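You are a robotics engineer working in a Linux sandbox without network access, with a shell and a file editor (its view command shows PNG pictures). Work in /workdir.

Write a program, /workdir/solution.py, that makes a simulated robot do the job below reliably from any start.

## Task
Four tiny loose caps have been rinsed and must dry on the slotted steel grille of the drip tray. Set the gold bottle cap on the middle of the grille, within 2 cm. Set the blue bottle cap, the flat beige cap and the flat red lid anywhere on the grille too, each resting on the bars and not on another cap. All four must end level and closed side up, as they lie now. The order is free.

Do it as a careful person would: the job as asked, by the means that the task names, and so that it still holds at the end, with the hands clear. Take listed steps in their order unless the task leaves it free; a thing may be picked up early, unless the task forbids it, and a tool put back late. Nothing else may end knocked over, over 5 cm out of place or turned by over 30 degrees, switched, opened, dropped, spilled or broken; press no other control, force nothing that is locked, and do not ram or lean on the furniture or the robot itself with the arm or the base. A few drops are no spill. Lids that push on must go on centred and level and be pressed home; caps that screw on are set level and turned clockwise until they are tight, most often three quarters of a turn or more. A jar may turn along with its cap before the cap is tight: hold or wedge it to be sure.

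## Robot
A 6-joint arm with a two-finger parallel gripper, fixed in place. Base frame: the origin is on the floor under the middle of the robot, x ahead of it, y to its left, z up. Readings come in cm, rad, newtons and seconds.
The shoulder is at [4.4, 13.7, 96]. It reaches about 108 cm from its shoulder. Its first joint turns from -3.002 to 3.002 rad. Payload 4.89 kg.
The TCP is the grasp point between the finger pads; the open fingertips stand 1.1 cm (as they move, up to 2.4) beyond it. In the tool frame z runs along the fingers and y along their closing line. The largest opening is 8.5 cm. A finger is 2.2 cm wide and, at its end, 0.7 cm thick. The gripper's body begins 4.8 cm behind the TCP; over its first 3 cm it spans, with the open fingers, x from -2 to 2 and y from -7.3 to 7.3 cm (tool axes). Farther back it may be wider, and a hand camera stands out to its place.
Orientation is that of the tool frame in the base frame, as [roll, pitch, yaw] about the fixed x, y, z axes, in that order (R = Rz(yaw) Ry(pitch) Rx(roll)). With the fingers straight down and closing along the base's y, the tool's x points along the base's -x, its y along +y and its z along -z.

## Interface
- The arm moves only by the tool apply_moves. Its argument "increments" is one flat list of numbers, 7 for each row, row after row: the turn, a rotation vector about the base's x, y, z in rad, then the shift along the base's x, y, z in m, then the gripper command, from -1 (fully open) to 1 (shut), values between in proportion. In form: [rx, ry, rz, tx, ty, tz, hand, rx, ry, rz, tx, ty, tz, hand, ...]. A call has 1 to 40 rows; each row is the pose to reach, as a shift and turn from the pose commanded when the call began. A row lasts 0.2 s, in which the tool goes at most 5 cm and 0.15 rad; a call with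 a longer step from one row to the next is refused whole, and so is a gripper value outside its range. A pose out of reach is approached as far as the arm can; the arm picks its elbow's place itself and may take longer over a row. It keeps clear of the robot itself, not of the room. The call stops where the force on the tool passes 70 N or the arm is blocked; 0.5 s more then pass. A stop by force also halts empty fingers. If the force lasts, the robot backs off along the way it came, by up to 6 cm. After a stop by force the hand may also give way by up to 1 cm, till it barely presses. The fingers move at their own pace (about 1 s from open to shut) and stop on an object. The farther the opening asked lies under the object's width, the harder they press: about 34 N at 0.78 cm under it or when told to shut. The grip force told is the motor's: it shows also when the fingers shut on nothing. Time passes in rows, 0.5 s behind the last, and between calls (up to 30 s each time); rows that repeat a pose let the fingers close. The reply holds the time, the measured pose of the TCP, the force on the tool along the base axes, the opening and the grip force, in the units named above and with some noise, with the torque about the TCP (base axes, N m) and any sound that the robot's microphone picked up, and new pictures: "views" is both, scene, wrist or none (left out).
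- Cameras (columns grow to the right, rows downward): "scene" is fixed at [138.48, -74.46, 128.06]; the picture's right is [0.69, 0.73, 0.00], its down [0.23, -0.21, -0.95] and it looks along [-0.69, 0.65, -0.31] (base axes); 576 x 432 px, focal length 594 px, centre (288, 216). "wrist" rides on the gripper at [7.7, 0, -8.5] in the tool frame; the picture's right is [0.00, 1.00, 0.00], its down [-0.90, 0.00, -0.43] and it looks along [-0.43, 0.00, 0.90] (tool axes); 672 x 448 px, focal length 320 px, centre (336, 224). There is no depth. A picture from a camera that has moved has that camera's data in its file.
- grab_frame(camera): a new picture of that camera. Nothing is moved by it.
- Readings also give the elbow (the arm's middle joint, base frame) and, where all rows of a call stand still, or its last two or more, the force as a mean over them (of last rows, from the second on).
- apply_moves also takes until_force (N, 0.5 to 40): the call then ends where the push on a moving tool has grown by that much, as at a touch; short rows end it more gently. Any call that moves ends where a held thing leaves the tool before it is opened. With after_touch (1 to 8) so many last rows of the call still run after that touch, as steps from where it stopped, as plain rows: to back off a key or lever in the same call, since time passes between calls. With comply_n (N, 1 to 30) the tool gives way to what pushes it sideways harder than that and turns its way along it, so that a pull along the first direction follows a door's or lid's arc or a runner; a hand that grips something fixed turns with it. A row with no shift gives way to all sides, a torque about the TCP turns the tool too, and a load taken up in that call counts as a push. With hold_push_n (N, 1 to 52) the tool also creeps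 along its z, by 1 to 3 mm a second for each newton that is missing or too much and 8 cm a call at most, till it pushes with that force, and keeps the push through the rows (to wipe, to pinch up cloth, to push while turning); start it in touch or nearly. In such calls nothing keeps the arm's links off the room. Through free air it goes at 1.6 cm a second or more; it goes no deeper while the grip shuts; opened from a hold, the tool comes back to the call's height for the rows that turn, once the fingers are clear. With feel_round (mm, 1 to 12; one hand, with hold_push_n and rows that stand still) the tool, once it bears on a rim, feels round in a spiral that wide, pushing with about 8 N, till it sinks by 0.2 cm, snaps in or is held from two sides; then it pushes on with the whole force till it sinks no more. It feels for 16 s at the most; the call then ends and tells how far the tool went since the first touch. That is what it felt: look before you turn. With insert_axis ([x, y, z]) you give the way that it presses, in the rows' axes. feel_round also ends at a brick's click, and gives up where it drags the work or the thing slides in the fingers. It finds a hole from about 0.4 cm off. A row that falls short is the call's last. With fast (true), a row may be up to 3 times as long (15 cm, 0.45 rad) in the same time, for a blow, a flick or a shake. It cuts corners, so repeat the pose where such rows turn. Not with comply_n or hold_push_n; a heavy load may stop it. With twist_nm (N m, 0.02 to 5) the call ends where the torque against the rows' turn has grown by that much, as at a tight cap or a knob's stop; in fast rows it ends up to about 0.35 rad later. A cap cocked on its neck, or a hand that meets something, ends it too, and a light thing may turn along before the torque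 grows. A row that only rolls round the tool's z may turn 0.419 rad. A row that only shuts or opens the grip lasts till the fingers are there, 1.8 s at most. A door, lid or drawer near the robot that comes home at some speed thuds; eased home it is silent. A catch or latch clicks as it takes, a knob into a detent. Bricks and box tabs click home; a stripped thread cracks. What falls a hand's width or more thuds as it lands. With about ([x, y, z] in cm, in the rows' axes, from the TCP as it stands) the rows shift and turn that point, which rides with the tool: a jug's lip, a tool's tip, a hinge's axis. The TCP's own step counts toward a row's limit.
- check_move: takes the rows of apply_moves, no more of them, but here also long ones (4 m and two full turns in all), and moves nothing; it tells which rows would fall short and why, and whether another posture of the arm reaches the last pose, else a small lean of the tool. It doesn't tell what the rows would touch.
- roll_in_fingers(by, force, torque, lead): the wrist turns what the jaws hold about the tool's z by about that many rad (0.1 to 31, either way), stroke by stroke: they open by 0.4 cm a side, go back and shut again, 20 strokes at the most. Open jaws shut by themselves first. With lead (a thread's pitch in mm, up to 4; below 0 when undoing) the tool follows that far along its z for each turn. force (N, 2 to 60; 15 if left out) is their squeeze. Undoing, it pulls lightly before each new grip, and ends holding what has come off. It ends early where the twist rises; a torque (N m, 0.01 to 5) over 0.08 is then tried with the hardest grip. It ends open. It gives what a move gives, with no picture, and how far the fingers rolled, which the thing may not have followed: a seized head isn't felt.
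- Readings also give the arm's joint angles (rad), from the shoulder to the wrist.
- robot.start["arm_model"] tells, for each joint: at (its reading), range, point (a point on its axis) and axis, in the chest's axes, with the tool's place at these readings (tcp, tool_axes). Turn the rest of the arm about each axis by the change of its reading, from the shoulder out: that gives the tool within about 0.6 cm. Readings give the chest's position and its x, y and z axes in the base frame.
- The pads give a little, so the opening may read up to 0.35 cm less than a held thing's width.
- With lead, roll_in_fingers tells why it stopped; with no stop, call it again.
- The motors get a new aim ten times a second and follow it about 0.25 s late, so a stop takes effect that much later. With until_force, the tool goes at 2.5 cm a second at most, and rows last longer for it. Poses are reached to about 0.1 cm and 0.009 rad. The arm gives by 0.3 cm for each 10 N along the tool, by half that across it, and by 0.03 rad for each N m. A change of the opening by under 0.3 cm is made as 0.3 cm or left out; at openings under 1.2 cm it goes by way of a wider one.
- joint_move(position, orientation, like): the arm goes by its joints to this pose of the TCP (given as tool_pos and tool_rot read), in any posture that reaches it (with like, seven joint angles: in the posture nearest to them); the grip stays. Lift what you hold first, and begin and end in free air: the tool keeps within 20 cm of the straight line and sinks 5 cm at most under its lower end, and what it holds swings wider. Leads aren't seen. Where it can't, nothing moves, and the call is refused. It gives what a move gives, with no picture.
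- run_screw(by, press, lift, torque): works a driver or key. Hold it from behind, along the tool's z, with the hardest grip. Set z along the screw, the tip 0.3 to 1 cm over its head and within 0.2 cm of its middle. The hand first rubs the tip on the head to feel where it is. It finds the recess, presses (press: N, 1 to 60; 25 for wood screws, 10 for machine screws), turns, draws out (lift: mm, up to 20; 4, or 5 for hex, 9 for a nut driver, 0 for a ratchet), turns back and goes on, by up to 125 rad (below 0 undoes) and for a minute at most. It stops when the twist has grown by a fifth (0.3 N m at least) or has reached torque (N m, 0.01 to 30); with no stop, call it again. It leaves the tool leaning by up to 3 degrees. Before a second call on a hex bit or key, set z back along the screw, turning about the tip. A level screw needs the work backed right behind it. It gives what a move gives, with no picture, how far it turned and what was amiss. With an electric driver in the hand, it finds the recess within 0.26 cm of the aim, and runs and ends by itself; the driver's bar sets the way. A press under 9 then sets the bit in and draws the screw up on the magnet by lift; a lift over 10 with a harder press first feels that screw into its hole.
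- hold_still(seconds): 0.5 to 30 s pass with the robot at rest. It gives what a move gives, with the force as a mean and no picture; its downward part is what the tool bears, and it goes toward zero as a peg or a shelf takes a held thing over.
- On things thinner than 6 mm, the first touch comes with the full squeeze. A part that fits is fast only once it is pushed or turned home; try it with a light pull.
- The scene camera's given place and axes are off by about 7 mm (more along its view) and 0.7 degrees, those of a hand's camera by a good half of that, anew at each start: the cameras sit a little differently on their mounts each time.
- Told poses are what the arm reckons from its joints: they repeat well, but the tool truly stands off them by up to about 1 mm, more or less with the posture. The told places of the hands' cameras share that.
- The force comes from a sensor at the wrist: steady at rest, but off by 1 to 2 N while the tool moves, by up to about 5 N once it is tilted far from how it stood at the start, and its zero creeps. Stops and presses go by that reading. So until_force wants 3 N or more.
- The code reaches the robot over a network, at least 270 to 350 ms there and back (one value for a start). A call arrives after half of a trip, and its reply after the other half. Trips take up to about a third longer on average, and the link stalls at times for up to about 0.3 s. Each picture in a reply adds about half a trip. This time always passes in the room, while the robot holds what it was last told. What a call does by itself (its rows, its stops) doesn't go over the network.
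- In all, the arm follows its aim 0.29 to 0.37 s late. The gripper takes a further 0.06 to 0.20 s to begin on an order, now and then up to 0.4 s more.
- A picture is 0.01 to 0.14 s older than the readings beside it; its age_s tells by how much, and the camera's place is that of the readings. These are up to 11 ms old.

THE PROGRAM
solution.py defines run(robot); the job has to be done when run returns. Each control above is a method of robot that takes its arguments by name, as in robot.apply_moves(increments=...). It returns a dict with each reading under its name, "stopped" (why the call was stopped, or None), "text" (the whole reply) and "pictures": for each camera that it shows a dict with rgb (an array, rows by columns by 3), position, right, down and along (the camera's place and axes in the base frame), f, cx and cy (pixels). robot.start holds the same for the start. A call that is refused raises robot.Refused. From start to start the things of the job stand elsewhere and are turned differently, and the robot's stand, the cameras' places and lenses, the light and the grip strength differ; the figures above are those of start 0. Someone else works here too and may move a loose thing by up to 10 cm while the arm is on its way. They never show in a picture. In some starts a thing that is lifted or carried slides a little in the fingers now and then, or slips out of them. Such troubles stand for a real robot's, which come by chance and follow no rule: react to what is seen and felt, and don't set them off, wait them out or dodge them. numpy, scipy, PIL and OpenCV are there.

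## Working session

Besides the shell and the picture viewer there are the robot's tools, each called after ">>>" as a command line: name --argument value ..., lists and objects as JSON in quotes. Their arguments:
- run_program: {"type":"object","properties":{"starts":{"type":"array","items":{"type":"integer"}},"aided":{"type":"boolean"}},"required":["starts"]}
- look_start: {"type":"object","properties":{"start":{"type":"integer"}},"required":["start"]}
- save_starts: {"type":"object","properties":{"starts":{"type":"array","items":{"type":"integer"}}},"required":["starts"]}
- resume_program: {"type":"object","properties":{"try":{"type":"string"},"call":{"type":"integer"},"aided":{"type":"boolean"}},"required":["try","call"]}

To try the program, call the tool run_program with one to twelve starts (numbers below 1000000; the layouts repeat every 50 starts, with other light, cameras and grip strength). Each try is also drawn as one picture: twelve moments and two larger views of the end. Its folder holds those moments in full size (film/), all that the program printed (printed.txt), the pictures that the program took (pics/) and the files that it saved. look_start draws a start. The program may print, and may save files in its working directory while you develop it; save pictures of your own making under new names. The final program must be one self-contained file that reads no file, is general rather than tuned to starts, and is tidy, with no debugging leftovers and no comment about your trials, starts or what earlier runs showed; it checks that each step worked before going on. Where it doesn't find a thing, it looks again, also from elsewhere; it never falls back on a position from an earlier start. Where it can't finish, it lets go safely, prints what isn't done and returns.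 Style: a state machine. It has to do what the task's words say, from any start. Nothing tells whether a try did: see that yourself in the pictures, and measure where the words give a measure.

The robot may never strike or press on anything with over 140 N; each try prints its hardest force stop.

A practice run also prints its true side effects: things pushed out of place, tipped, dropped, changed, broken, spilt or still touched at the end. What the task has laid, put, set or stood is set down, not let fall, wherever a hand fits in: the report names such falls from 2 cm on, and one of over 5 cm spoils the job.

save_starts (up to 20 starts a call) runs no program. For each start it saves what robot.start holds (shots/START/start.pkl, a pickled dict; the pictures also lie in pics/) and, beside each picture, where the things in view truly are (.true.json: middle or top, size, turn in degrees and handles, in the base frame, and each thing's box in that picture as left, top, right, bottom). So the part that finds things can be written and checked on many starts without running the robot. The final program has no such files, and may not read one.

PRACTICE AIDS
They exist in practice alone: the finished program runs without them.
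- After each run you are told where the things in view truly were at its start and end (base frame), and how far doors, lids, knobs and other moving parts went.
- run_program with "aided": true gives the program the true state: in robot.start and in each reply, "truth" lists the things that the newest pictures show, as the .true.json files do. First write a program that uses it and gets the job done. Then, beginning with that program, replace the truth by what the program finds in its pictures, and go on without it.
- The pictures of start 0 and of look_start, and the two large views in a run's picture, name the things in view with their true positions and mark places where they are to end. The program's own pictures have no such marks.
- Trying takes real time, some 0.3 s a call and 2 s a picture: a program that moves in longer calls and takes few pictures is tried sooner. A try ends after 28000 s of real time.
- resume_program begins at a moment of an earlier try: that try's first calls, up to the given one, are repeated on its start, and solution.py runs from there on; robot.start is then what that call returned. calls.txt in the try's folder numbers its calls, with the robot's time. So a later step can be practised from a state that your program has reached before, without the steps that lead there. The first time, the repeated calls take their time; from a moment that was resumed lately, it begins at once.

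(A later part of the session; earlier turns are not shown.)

View /workdir/v/a.png

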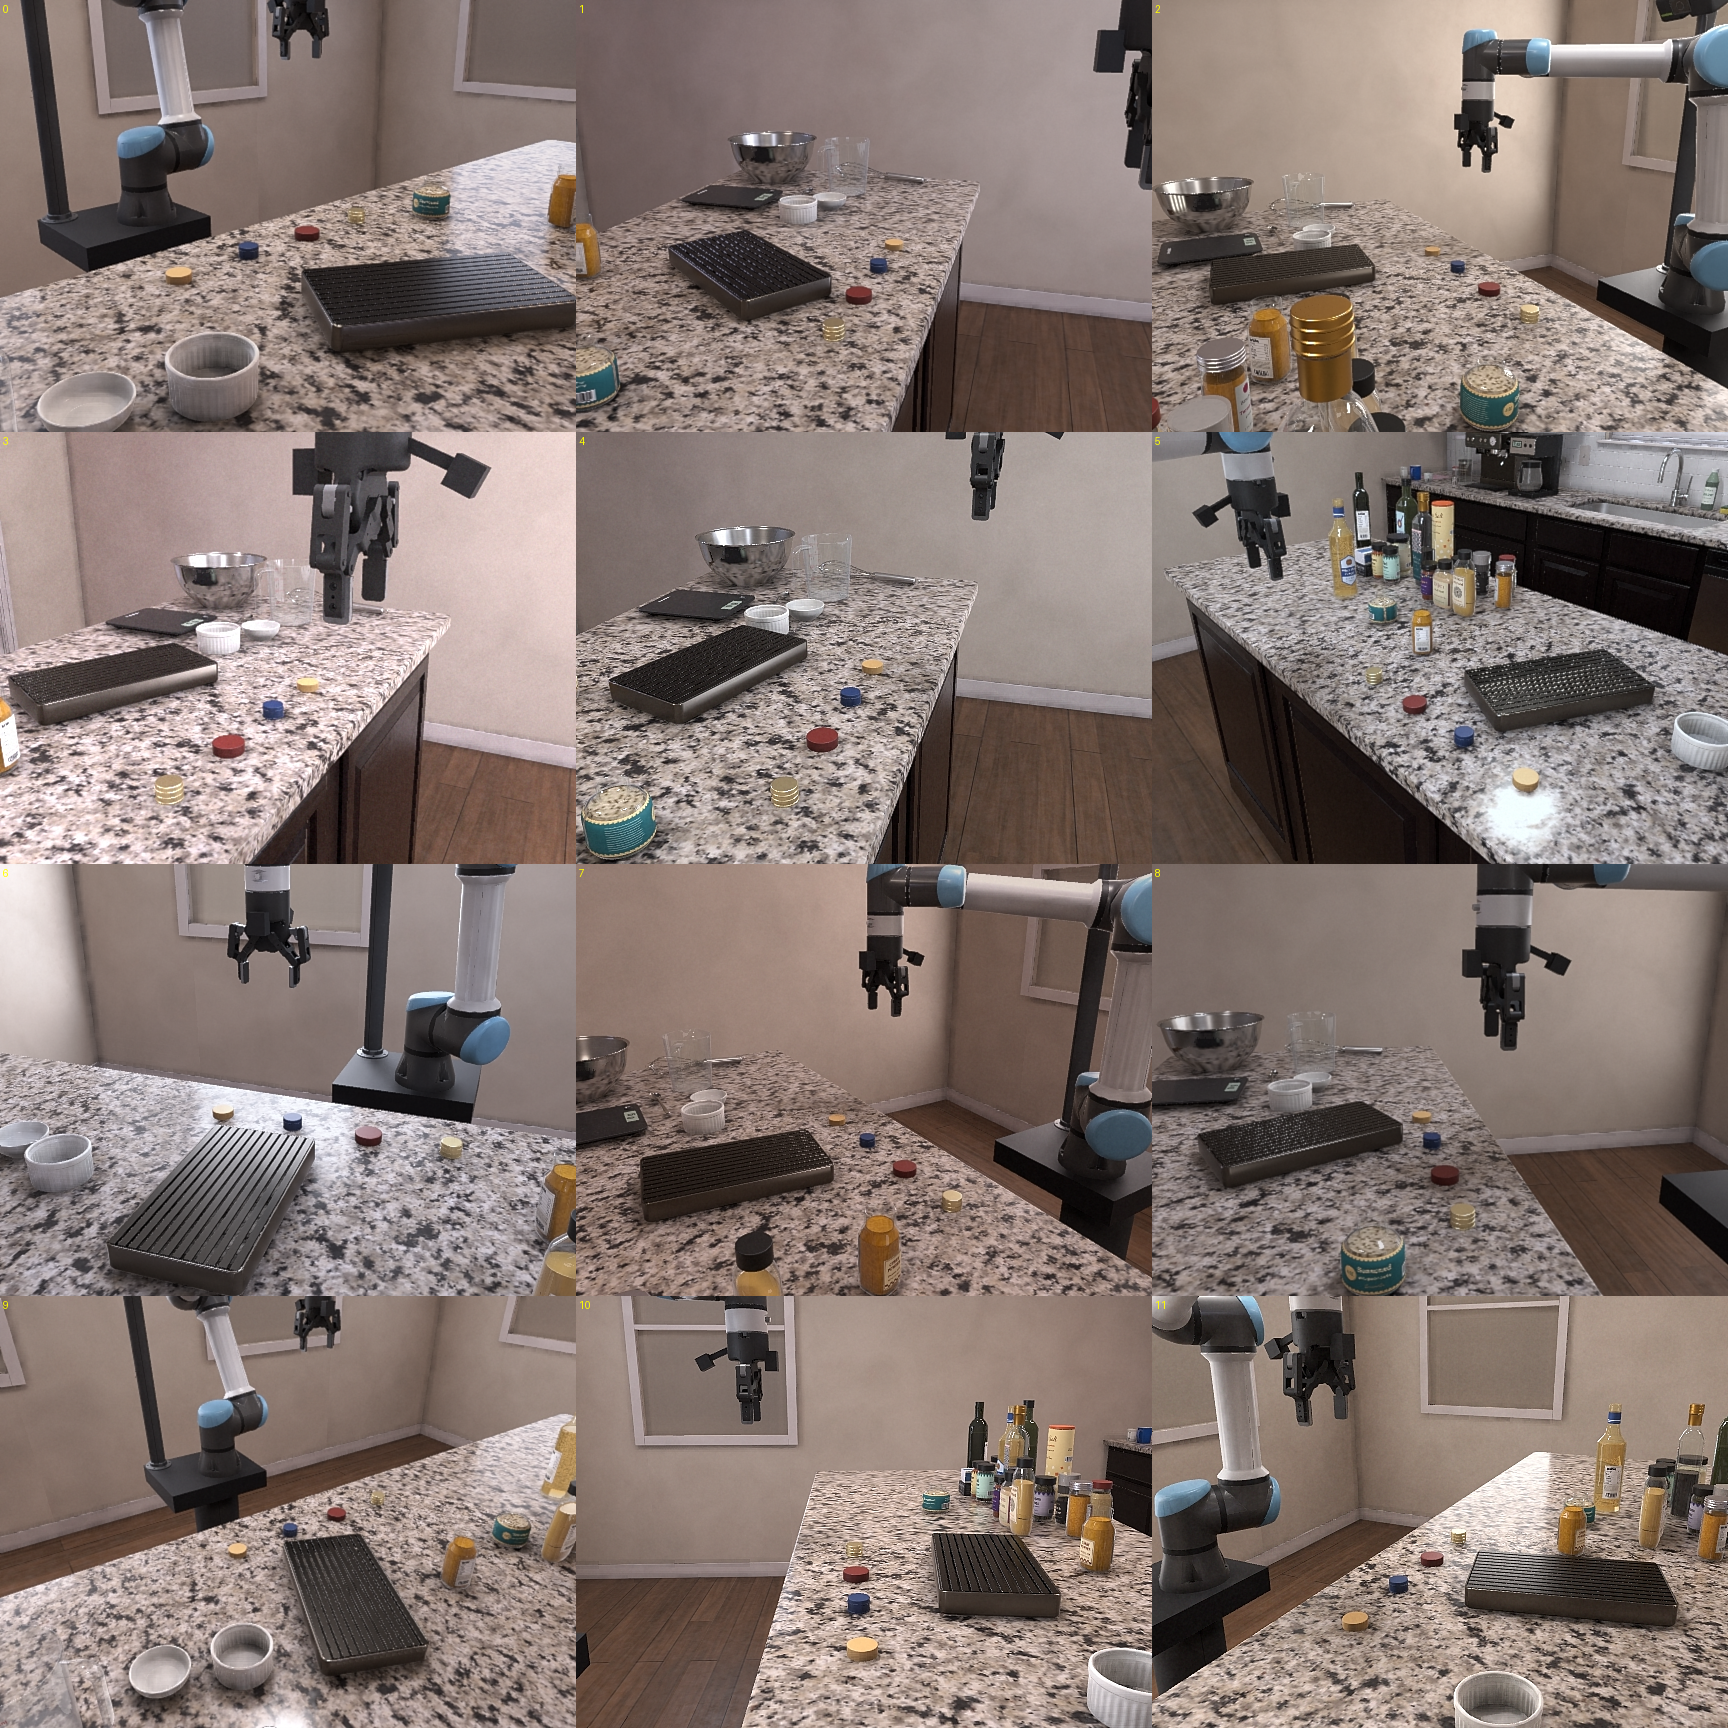

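View /workdir/v/c.png

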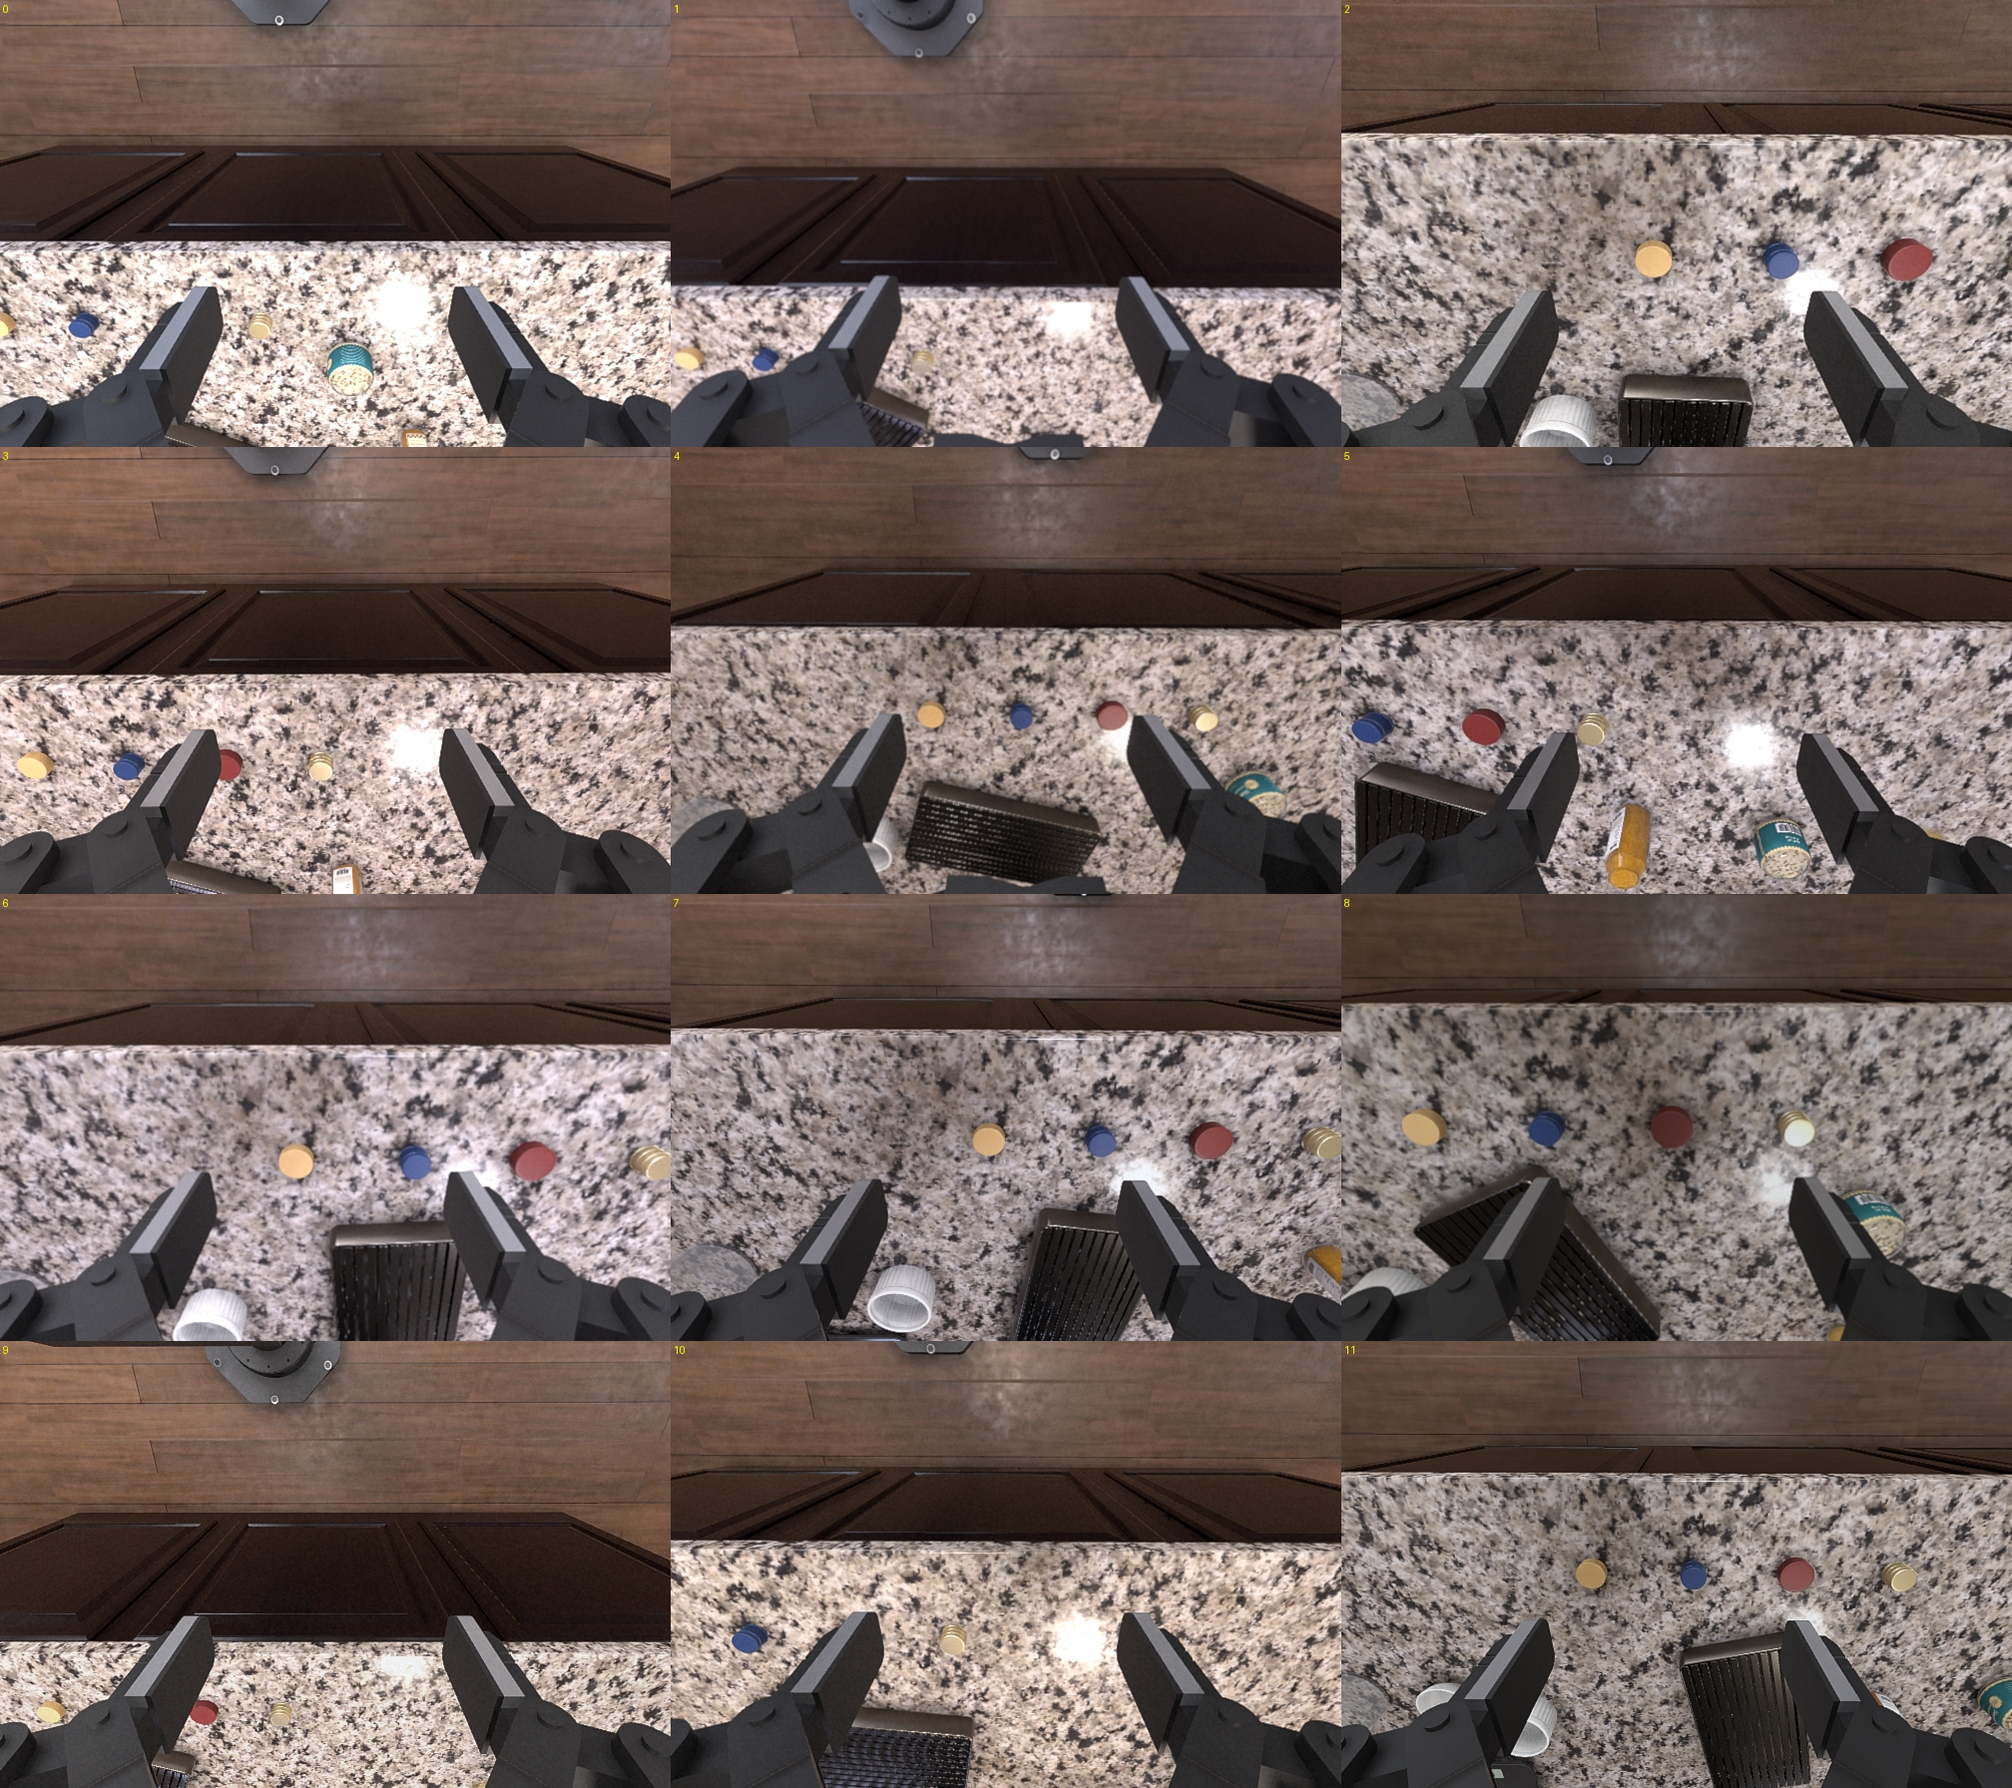

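```bash
cd /workdir; cat > kin.py <<'E'
import numpy as np, pickle
from scipy.spatial.transform import Rotation as Rot
from scipy.optimize import least_squares
s=pickle.load(open('shots/0/start.pkl','rb'))
M=s['arm_model']; chest=np.array(s['chest position'])
def fk(q,pts=False):
    R=np.eye(3);t=np.zeros(3);P=[]
    for i in range(7):
        p=np.array(M['point'][i]);a=np.array(M['axis'][i])
        P.append(R@p+t+chest)
        if not a.any(): continue
        r=Rot.from_rotvec(a/np.linalg.norm(a)*(q[i]-M['at'][i])).as_matrix()
        t=t+R@(p-r@p);R=R@r
    out=R@np.array(M['tcp'])+t+chest, R@np.array(M['tool_axes']).T
    return (*out,P) if pts else out
def ori(psi,th):
    c,s_,C,S=np.cos(psi),np.sin(psi),np.cos(th),np.sin(th)
    return np.array([[C*c,s_,S*c],[C*s_,-c,S*s_],[S,0,-C]])
def ik(p,R,q0):
    idx=[0,1,3,4,5,6]
    lo=np.array([M['range'][i][0] for i in idx]);hi=np.array([M['range'][i][1] for i in idx])
    lo[5]=-7;hi[5]=7
    def f(x):
        q=np.zeros(7);q[idx]=x
        a,b=fk(q);return np.r_[a-p,30*Rot.from_matrix(b@R.T).as_rotvec()]
    r=least_squares(f,np.clip(np.array(q0)[idx],lo+1e-3,hi-1e-3),bounds=(lo,hi))
    q=np.zeros(7);q[idx]=r.x
    return q,np.linalg.norm(r.fun)
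if __name__=='__main__':
    print(fk(M['at']))
    for sign in (1,-1):
      for th in (0,15,25,30,35,40,45,50):
        for dpsi in (-25,-15,-8,0,8,15,25):
            q=np.array([-.1,.6,0,1.0,1.3,1.57,sign*3.0])
            best=None
            for x in np.arange(88,116,1.):
                q,e=ik(np.array([x,0,99.]),ori(np.radians(dpsi),np.radians(th)),q)
                if e<.02 and q[3]>0.2: best=(x,q.round(2))
                else: break
            print(sign,th,dpsi,best)
      break
E
python kin.py
```

```text
(array([ 45.07,  17.99, 121.98]), array([[-1.0e+00, -1.9e-03,  5.0e-04],
       [-1.9e-03,  1.0e+00, -1.0e-04],
       [-5.0e-04, -1.0e-04, -1.0e+00]]))
1 0 -25 (np.float64(93.0), array([-0.15,  1.07,  0.  ,  0.32,  1.39,  1.57,  3.42]))
1 0 -15 (np.float64(93.0), array([-0.15,  1.07,  0.  ,  0.32,  1.39,  1.57,  3.25]))
1 0 -8 (np.float64(93.0), array([-0.15,  1.07,  0.  ,  0.32,  1.39,  1.57,  3.13]))
1 0 0 (np.float64(93.0), array([-0.15,  1.07,  0.  ,  0.32,  1.39,  1.57,  2.99]))
1 0 8 (np.float64(93.0), array([-0.15,  1.07,  0.  ,  0.32,  1.39,  1.57,  2.85]))
1 0 15 (np.float64(93.0), array([-0.15,  1.07,  0.  ,  0.32,  1.39,  1.57,  2.72]))
1 0 25 (np.float64(93.0), array([-0.15,  1.07,  0.  ,  0.32,  1.39,  1.57,  2.55]))
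1 15 -25 (np.float64(100.0), array([-0.12,  1.17,  0.  ,  0.21,  1.63,  1.65,  3.45]))
1 15 -15 (np.float64(100.0), array([-0.13,  1.13,  0.  ,  0.29,  1.68,  1.6 ,  3.26]))
1 15 -8 (np.float64(100.0), array([-0.14,  1.12,  0.  ,  0.32,  1.7 ,  1.57,  3.14]))
1 15 0 (np.float64(100.0), array([-0.15,  1.11,  0.  ,  0.33,  1.7 ,  1.53,  2.99]))
1 15 8 (np.float64(100.0), array([-0.16,  1.12,  0.  ,  0.32,  1.68,  1.49,  2.85]))
1 15 15 (np.float64(100.0), array([-0.17,  1.13,  0.  ,  0.29,  1.66,  1.46,  2.72]))
1 15 25 (np.float64(100.0), array([-0.18,  1.17,  0.  ,  0.21,  1.59,  1.42,  2.54]))
1 25 -25 (np.float64(103.0), array([-0.1 ,  1.14,  0.  ,  0.36,  1.91,  1.71,  3.44]))
1 25 -15 (np.float64(104.0), array([-0.12,  1.16,  0.  ,  0.31,  1.9 ,  1.63,  3.27]))
1 25 -8 (np.float64(104.0), array([-0.14,  1.14,  0.  ,  0.35,  1.93,  1.57,  3.14]))
1 25 0 (np.float64(104.0), array([-0.15,  1.14,  0.  ,  0.36,  1.93,  1.51,  3.  ]))
1 25 8 (np.float64(104.0), array([-0.17,  1.14,  0.  ,  0.35,  1.91,  1.44,  2.86]))
1 25 15 (np.float64(104.0), array([-0.18,  1.16,  0.  ,  0.31,  1.87,  1.39,  2.73]))
1 25 25 (np.float64(103.0), array([-0.2 ,  1.13,  0.  ,  0.37,  1.85,  1.32,  2.55]))
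1 30 -25 (np.float64(105.0), array([-0.09,  1.18,  0.  ,  0.32,  1.99,  1.74,  3.44]))
1 30 -15 (np.float64(106.0), array([-0.12,  1.2 ,  0.  ,  0.28,  2.  ,  1.64,  3.27]))
1 30 -8 (np.float64(106.0), array([-0.13,  1.17,  0.  ,  0.33,  2.03,  1.57,  3.15]))
1 30 0 (np.float64(106.0), array([-0.15,  1.16,  0.  ,  0.35,  2.03,  1.49,  3.01]))
1 30 8 (np.float64(106.0), array([-0.17,  1.17,  0.  ,  0.34,  2.01,  1.42,  2.87]))
1 30 15 (np.float64(106.0), array([-0.19,  1.19,  0.  ,  0.3 ,  1.96,  1.35,  2.75]))
1 30 25 (np.float64(105.0), array([-0.21,  1.16,  0.  ,  0.34,  1.93,  1.26,  2.56]))
1 35 -25 (np.float64(107.0), array([-0.09,  1.24,  0.  ,  0.24,  2.06,  1.77,  3.43]))
1 35 -15 (np.float64(108.0), array([-0.11,  1.26,  0.  ,  0.21,  2.08,  1.66,  3.27]))
1 35 -8 (np.float64(108.0), array([-0.13,  1.22,  0.  ,  0.29,  2.12,  1.58,  3.15]))
1 35 0 (np.float64(108.0), array([-0.15,  1.21,  0.  ,  0.31,  2.13,  1.48,  3.02]))
1 35 8 (np.float64(108.0), array([-0.17,  1.21,  0.  ,  0.3 ,  2.1 ,  1.39,  2.88]))
1 35 15 (np.float64(108.0), array([-0.19,  1.23,  0.  ,  0.25,  2.04,  1.32,  2.76]))
1 35 25 (np.float64(107.0), array([-0.22,  1.21,  0.  ,  0.29,  2.  ,  1.21,  2.58]))
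1 40 -25 (np.float64(108.0), array([-0.08,  1.23,  0.  ,  0.31,  2.21,  1.8 ,  3.42]))
1 40 -15 (np.float64(109.0), array([-0.11,  1.24,  0.  ,  0.3 ,  2.23,  1.67,  3.26]))
1 40 -8 (np.float64(109.0), array([-0.13,  1.21,  0.  ,  0.36,  2.27,  1.58,  3.15]))
1 40 0 (np.float64(110.0), array([-0.15,  1.27,  0.  ,  0.24,  2.2 ,  1.47,  3.02]))
1 40 8 (np.float64(110.0), array([-0.18,  1.28,  0.  ,  0.22,  2.17,  1.37,  2.9 ]))
1 40 15 (np.float64(109.0), array([-0.2 ,  1.21,  0.  ,  0.34,  2.2 ,  1.28,  2.78]))
1 40 25 (np.float64(108.0), array([-0.23,  1.2 ,  0.  ,  0.36,  2.14,  1.16,  2.6 ]))
1 45 -25 (np.float64(109.0), array([-0.07,  1.24,  0.  ,  0.34,  2.33,  1.83,  3.41]))
1 45 -15 (np.float64(110.0), array([-0.1 ,  1.24,  0.  ,  0.35,  2.37,  1.68,  3.25]))
1 45 -8 (np.float64(111.0), array([-0.13,  1.29,  0.  ,  0.26,  2.33,  1.58,  3.15]))
1 45 0 (np.float64(111.0), array([-0.15,  1.26,  0.  ,  0.3 ,  2.34,  1.46,  3.03]))
1 45 8 (np.float64(111.0), array([-0.18,  1.27,  0.  ,  0.28,  2.31,  1.35,  2.91]))
1 45 15 (np.float64(111.0), array([-0.2 ,  1.3 ,  0.  ,  0.22,  2.25,  1.25,  2.8 ]))
1 45 25 (np.float64(110.0), array([-0.23,  1.28,  0.  ,  0.25,  2.19,  1.12,  2.63]))
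1 50 -25 (np.float64(110.0), array([-0.06,  1.27,  0.  ,  0.33,  2.44,  1.85,  3.39]))
1 50 -15 (np.float64(111.0), array([-0.1 ,  1.27,  0.  ,  0.35,  2.48,  1.7 ,  3.25]))
1 50 -8 (np.float64(112.0), array([-0.12,  1.3 ,  0.  ,  0.27,  2.45,  1.58,  3.15]))
1 50 0 (np.float64(112.0), array([-0.15,  1.28,  0.  ,  0.32,  2.47,  1.45,  3.04]))
1 50 8 (np.float64(112.0), array([-0.18,  1.29,  0.  ,  0.3 ,  2.44,  1.33,  2.93]))
1 50 15 (np.float64(112.0), array([-0.21,  1.32,  0.  ,  0.24,  2.37,  1.22,  2.83]))
1 50 25 (np.float64(111.0), array([-0.24,  1.3 ,  0.  ,  0.26,  2.31,  1.07,  2.66]))
```

View /workdir/v/b.png

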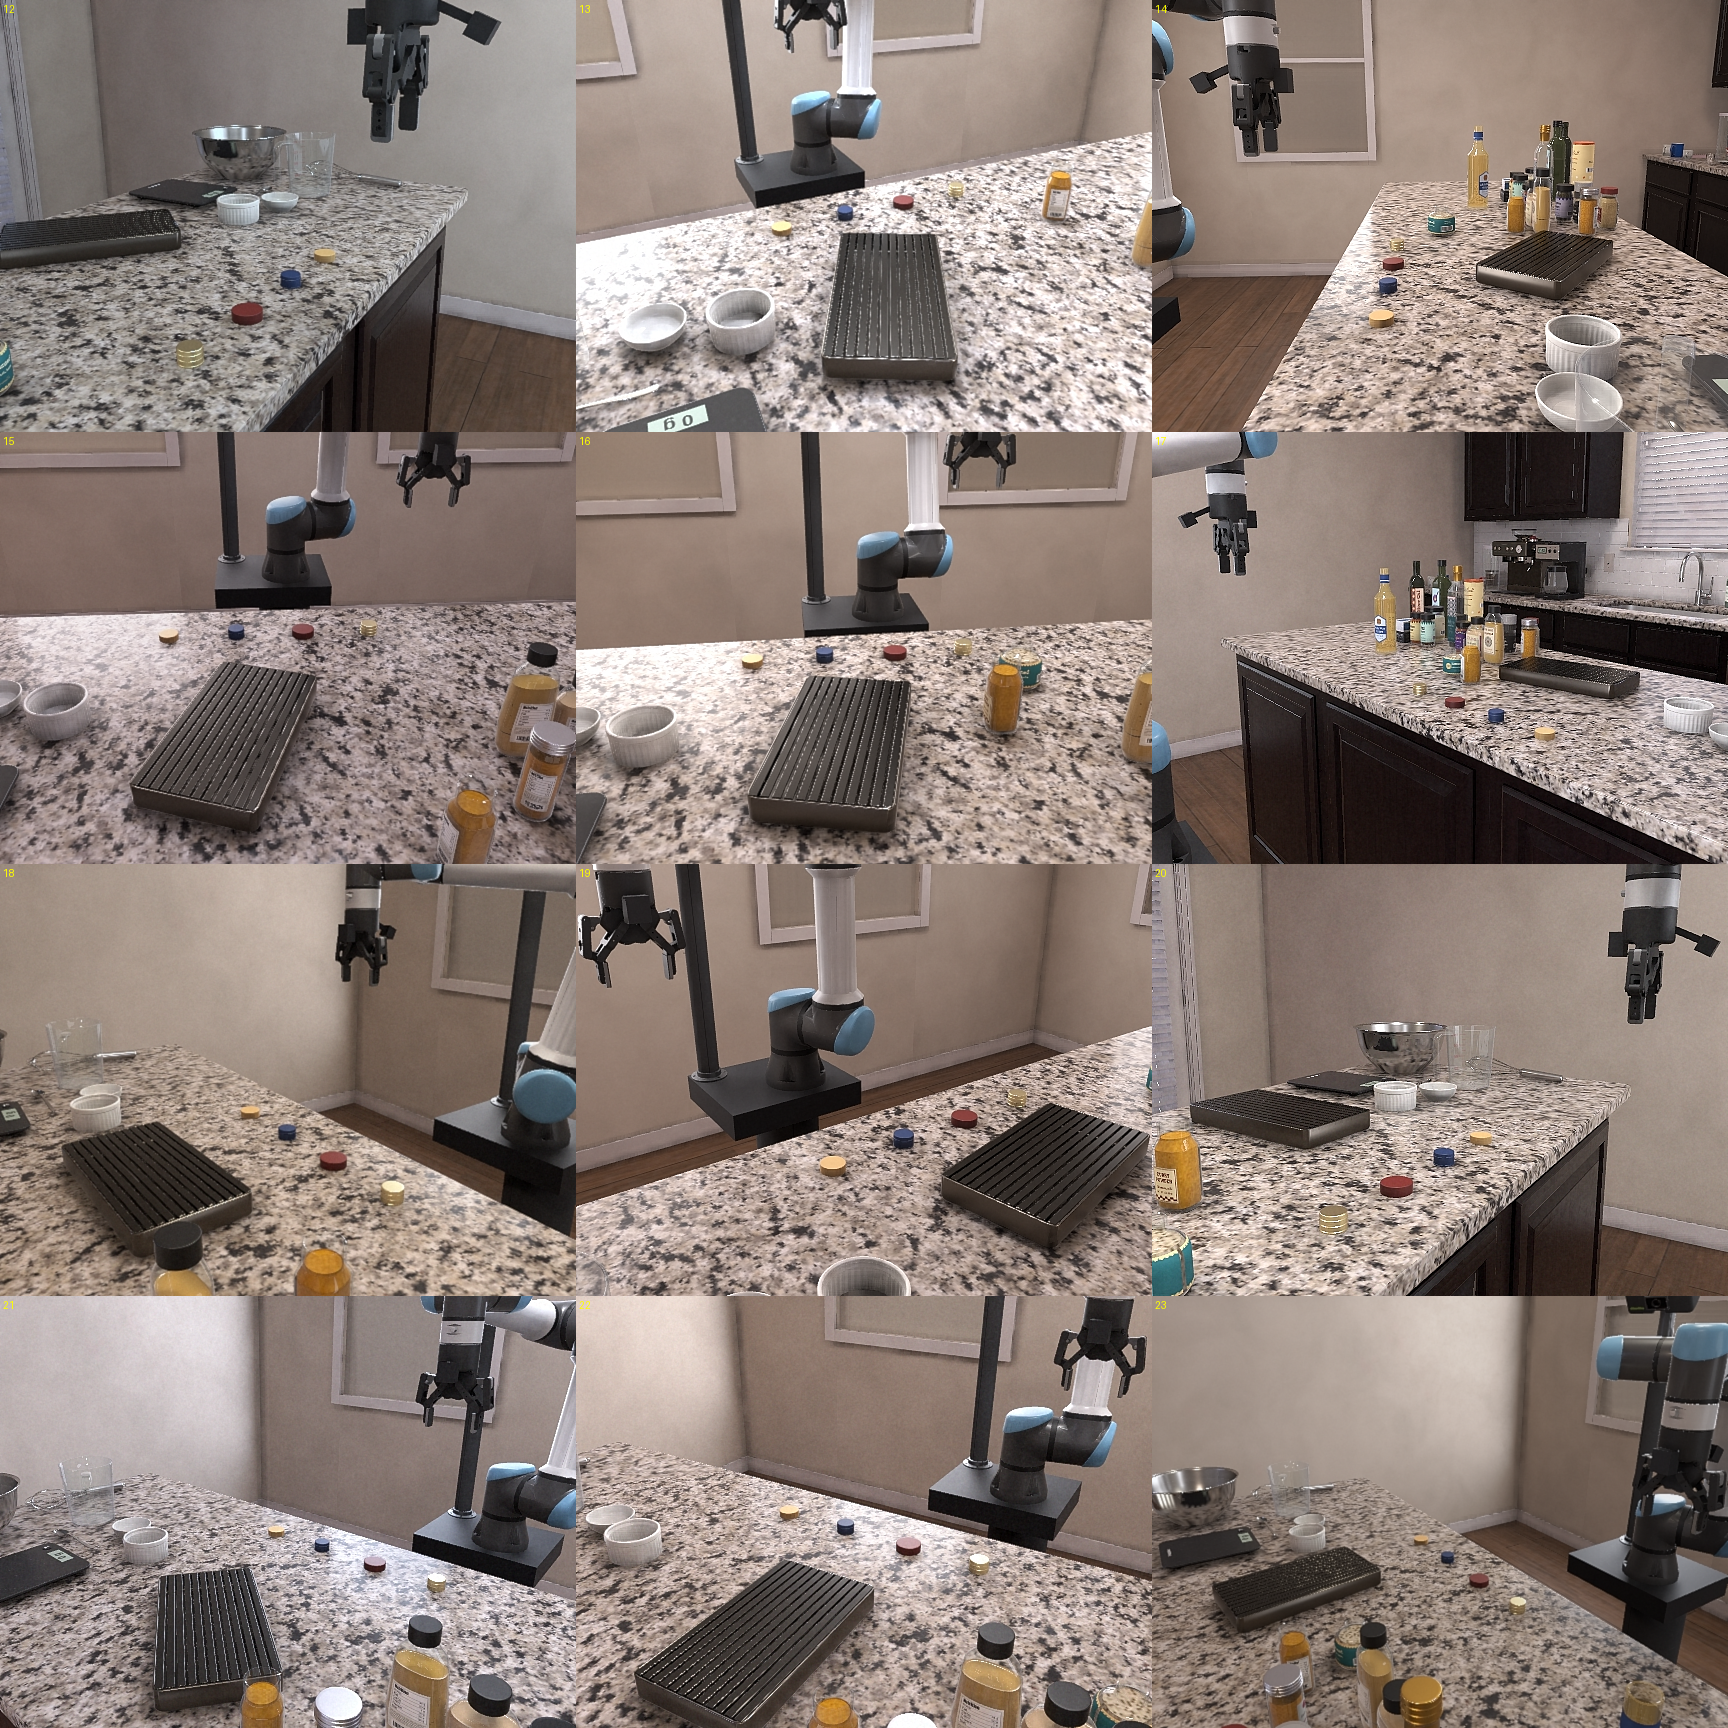

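```bash
cd /workdir; cat > base.py <<'E'
import numpy as np, pickle
from scipy.spatial.transform import Rotation as Rot
def ori(psi,th):
    c,s_,C,S=np.cos(psi),np.sin(psi),np.cos(th),np.sin(th)
    return np.array([[C*c,s_,S*c],[C*s_,-c,S*s_],[S,0,-C]])
class Arm:
    def __init__(s,robot):
        s.robot=robot; s.r=robot.start; s.hand=-1.; s.log=[('start',robot.start)]
    @property
    def p(s): return np.array(s.r['tool_pos'],float)
    @property
    def R(s): return Rot.from_euler('xyz',s.r['tool_rot']).as_matrix()
    def angles(s):
        R=s.R; return np.arctan2(R[0,1],-R[1,1]), np.arctan2(R[2,0],-R[2,2])
    def go(s,p,psi=None,th=None,step=4.,tag='',hand=None,hold=0,**kw):
        if hand is not None: s.hand=hand
        p=np.array(p,float);p0=s.p;R0=s.R;a0,t0=s.angles()
        if a0<-2: a0+=2*np.pi
        psi=a0 if psi is None else psi; th=t0 if th is None else th
        n=int(max(1,np.ceil(np.linalg.norm(p-p0)/step),np.ceil(np.hypot(psi-a0,th-t0)/.13)))
        rows=[]
        for k in list(range(1,n+1))+[n]*hold:
            u=k/n
            rows+=[*Rot.from_matrix(ori(a0+u*(psi-a0),t0+u*(th-t0))@R0.T).as_rotvec(),*((p-p0)*u/100),s.hand]
        s.r=s.robot.apply_moves(increments=[float(x) for x in rows],**kw)
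        s.log.append((tag,s.r))
        print(tag,s.r['time'],s.r['tool_pos'],np.degrees(s.angles()).round(2),'want',p.round(2),'F',s.r['contact_force'],'w',s.r['gripper_width'],s.r['grasp_force'],s.r['stopped'],s.r['joint angles'])
        return s.r
    def save(s):
        pickle.dump(s.log,open('log.pkl','wb'))
rad=np.radians
E
cat base.py > solution.py; cat >> solution.py <<'E'
def run(robot):
    a=Arm(robot)
    try:
        a.go([66,-8,122],rad(175),0,tag='v0',views='wrist')
        print(a.r['text'])
        a.go([62,-8,122],rad(90),rad(10),tag='v1',views='wrist')
        a.go([62,8,122],rad(20),rad(25),tag='v2',views='wrist')
        a.go([62,-22,122],rad(0),rad(25),tag='v3',views='wrist')
        a.go([84,-18,124],rad(0),rad(40),tag='v4',views='wrist')
        a.go([84,2,124],rad(10),rad(40),tag='v5',views='both')
        a.go([71,7,104],rad(15),rad(35),tag='g',views='both')
        for th in (0,20,40):
          for h in (-1,-0.4,0.2,1):
            a.go([63,-5,98.5],rad(10),rad(th),tag='pre',hand=h,hold=5,views='wrist' if th==0 else 'none')
            a.go([63,-5,96.2],rad(10),rad(th),tag='pre2',step=1)
            a.go([63,-5,93],rad(10),rad(th),tag=f'touch {th} {h}',step=.08,until_force=3) if 0 else a.go([63,-5,93.3],rad(10),rad(th),tag=f'touch {th} {h}',step=.08,until_force=3)
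            if h==-1: print(a.r['text'])
            a.go([63,-5,98.5],rad(10),rad(th),tag='up')
    finally:
        a.save()
E
```

```text
(no output)
```

>>> run_program --starts '[0]' --aided true

```text
start 0: the program ran to its end; ended at 132 s after 55 calls; force stops 0; side effects: none; picture: runs/003_start0/film.png
truly, at the start (base frame, cm): olive oil bottle cap middle [71.0, 7.0, 94.1], turned -90.0 degrees; drip tray middle [101.2, -13.6, 94.8], turned 59.0 degrees; seasoned salt jar cap middle [71.0, -32.0, 93.6], turned -90.0 degrees; white wine vinegar bottle cap middle [71.0, -19.0, 94.0], turned -90.0 degrees; curry powder jar lid middle [71.0, -6.0, 93.7], turned -90.0 degrees; seasoned salt jar middle [78.3, 20.3, 96.5], turned 10.0 degrees
truly, at the end (base frame, cm): olive oil bottle cap middle [71.0, 7.0, 94.1], turned -90.0 degrees; drip tray middle [101.2, -13.6, 94.8], turned 59.0 degrees; seasoned salt jar cap middle [71.0, -32.0, 93.6], turned -90.0 degrees; white wine vinegar bottle cap middle [71.0, -19.0, 94.0], turned -90.0 degrees; curry powder jar lid middle [71.0, -6.0, 93.7], turned -90.0 degrees; seasoned salt jar middle [78.3, 20.3, 96.5], turned 10.0 degrees
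he commanded pose now lies on the row's line, as far along as the tool got
up 106.5 [62.89, -4.97, 98.52] [ 9.7  40.11] want [63.  -5.  98.5] F [-4.5, 3.1, 0.1] w 8.48 0.0 None [-0.504, 0.073, 0.0, 2.251, 2.908, 1.159, 2.595]
pre 108.7 [63.02, -4.99, 98.45] [ 9.99 39.76] want [63.  -5.  98.5] F [-4.4, 2.5, 0.6] w 6.0 0.1 None [-0.501, 0.077, 0.0, 2.246, 2.902, 1.161, 2.587]
pre2 110.2 [63.04, -5.03, 96.18] [10.09 40.22] want [63.  -5.  96.2] F [-4.5, 3.2, 0.8] w 6.0 0.1 None [-0.506, 0.127, 0.0, 2.274, 2.983, 1.152, 2.588]
touch 40 -0.4 114.6 [63.03, -5.02, 95.15] [10.01 40.22] want [63.  -5.  93.3] F [-4.7, 3.1, 0.8] w 6.0 0.1 stopped in row 18: the force on the tool changed by as much as was asked; the commanded pose now lies on the row's line, as far along as the tool got [-0.506, 0.152, 0.0, 2.285, 3.019, 1.152, 2.588]
up 115.8 [62.99, -4.97, 98.45] [10.05 39.59] want [63.  -5.  98.5] F [-4.1, 2.9, 0.7] w 6.0 0.1 None [-0.501, 0.075, 0.0, 2.244, 2.894, 1.161, 2.588]
pre 117.9 [63.07, -5.02, 98.55] [10.02 40.39] want [63.  -5.  98.5] F [-4.4, 3.2, 0.7] w 3.39 0.1 None [-0.506, 0.077, 0.0, 2.25, 2.911, 1.152, 2.588]
pre2 119.5 [62.95, -5.04, 96.22] [10.03 39.71] want [63.  -5.  96.2] F [-4.4, 3.0, 0.5] w 3.39 0.1 None [-0.504, 0.124, 0.0, 2.272, 2.971, 1.159, 2.587]
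touch 40 0.2 122.8 [62.92, -5.05, 95.49] [ 9.97 39.71] want [63.  -5.  93.3] F [-4.6, 2.7, 0.9] w 3.39 0.2 stopped in row 13: the force on the tool changed by as much as was asked; the commanded pose now lies on the row's line, as far along as the tool got [-0.504, 0.14, 0.0, 2.279, 2.993, 1.159, 2.587]
up 124.0 [63.05, -4.91, 98.5] [ 9.97 40.11] want [63.  -5.  98.5] F [-5.0, 3.5, 0.0] w 3.39 0.1 None [-0.504, 0.077, 0.0, 2.248, 2.902, 1.152, 2.592]
pre 126.2 [62.97, -4.95, 98.5] [ 9.97 40.11] want [63.  -5.  98.5] F [-5.4, 3.4, 0.2] w 0.0 26.9 None [-0.506, 0.075, 0.0, 2.25, 2.902, 1.15, 2.588]
pre2 127.7 [62.99, -5.08, 96.2] [ 9.99 39.99] want [63.  -5.  96.2] F [-5.1, 3.1, 1.5] w 0.0 26.6 None [-0.504, 0.126, 0.0, 2.274, 2.981, 1.157, 2.585]
touch 40 1 131.0 [62.96, -5.09, 95.53] [ 9.99 39.99] want [63.  -5.  93.3] F [-4.4, 3.2, 2.4] w 0.0 26.8 stopped in row 12: the force on the tool changed by as much as was asked; the commanded pose now lies on the row's line, as far along as the tool got [-0.506, 0.141, 0.0, 2.281, 3.004, 1.157, 2.585]
up 132.2 [63.03, -5.04, 98.44] [10.02 40.11] want [63.  -5.  98.5] F [-4.9, 3.3, 0.2] w 0.0 26.7 None [-0.508, 0.079, 0.0, 2.248, 2.901, 1.147, 2.588]
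```

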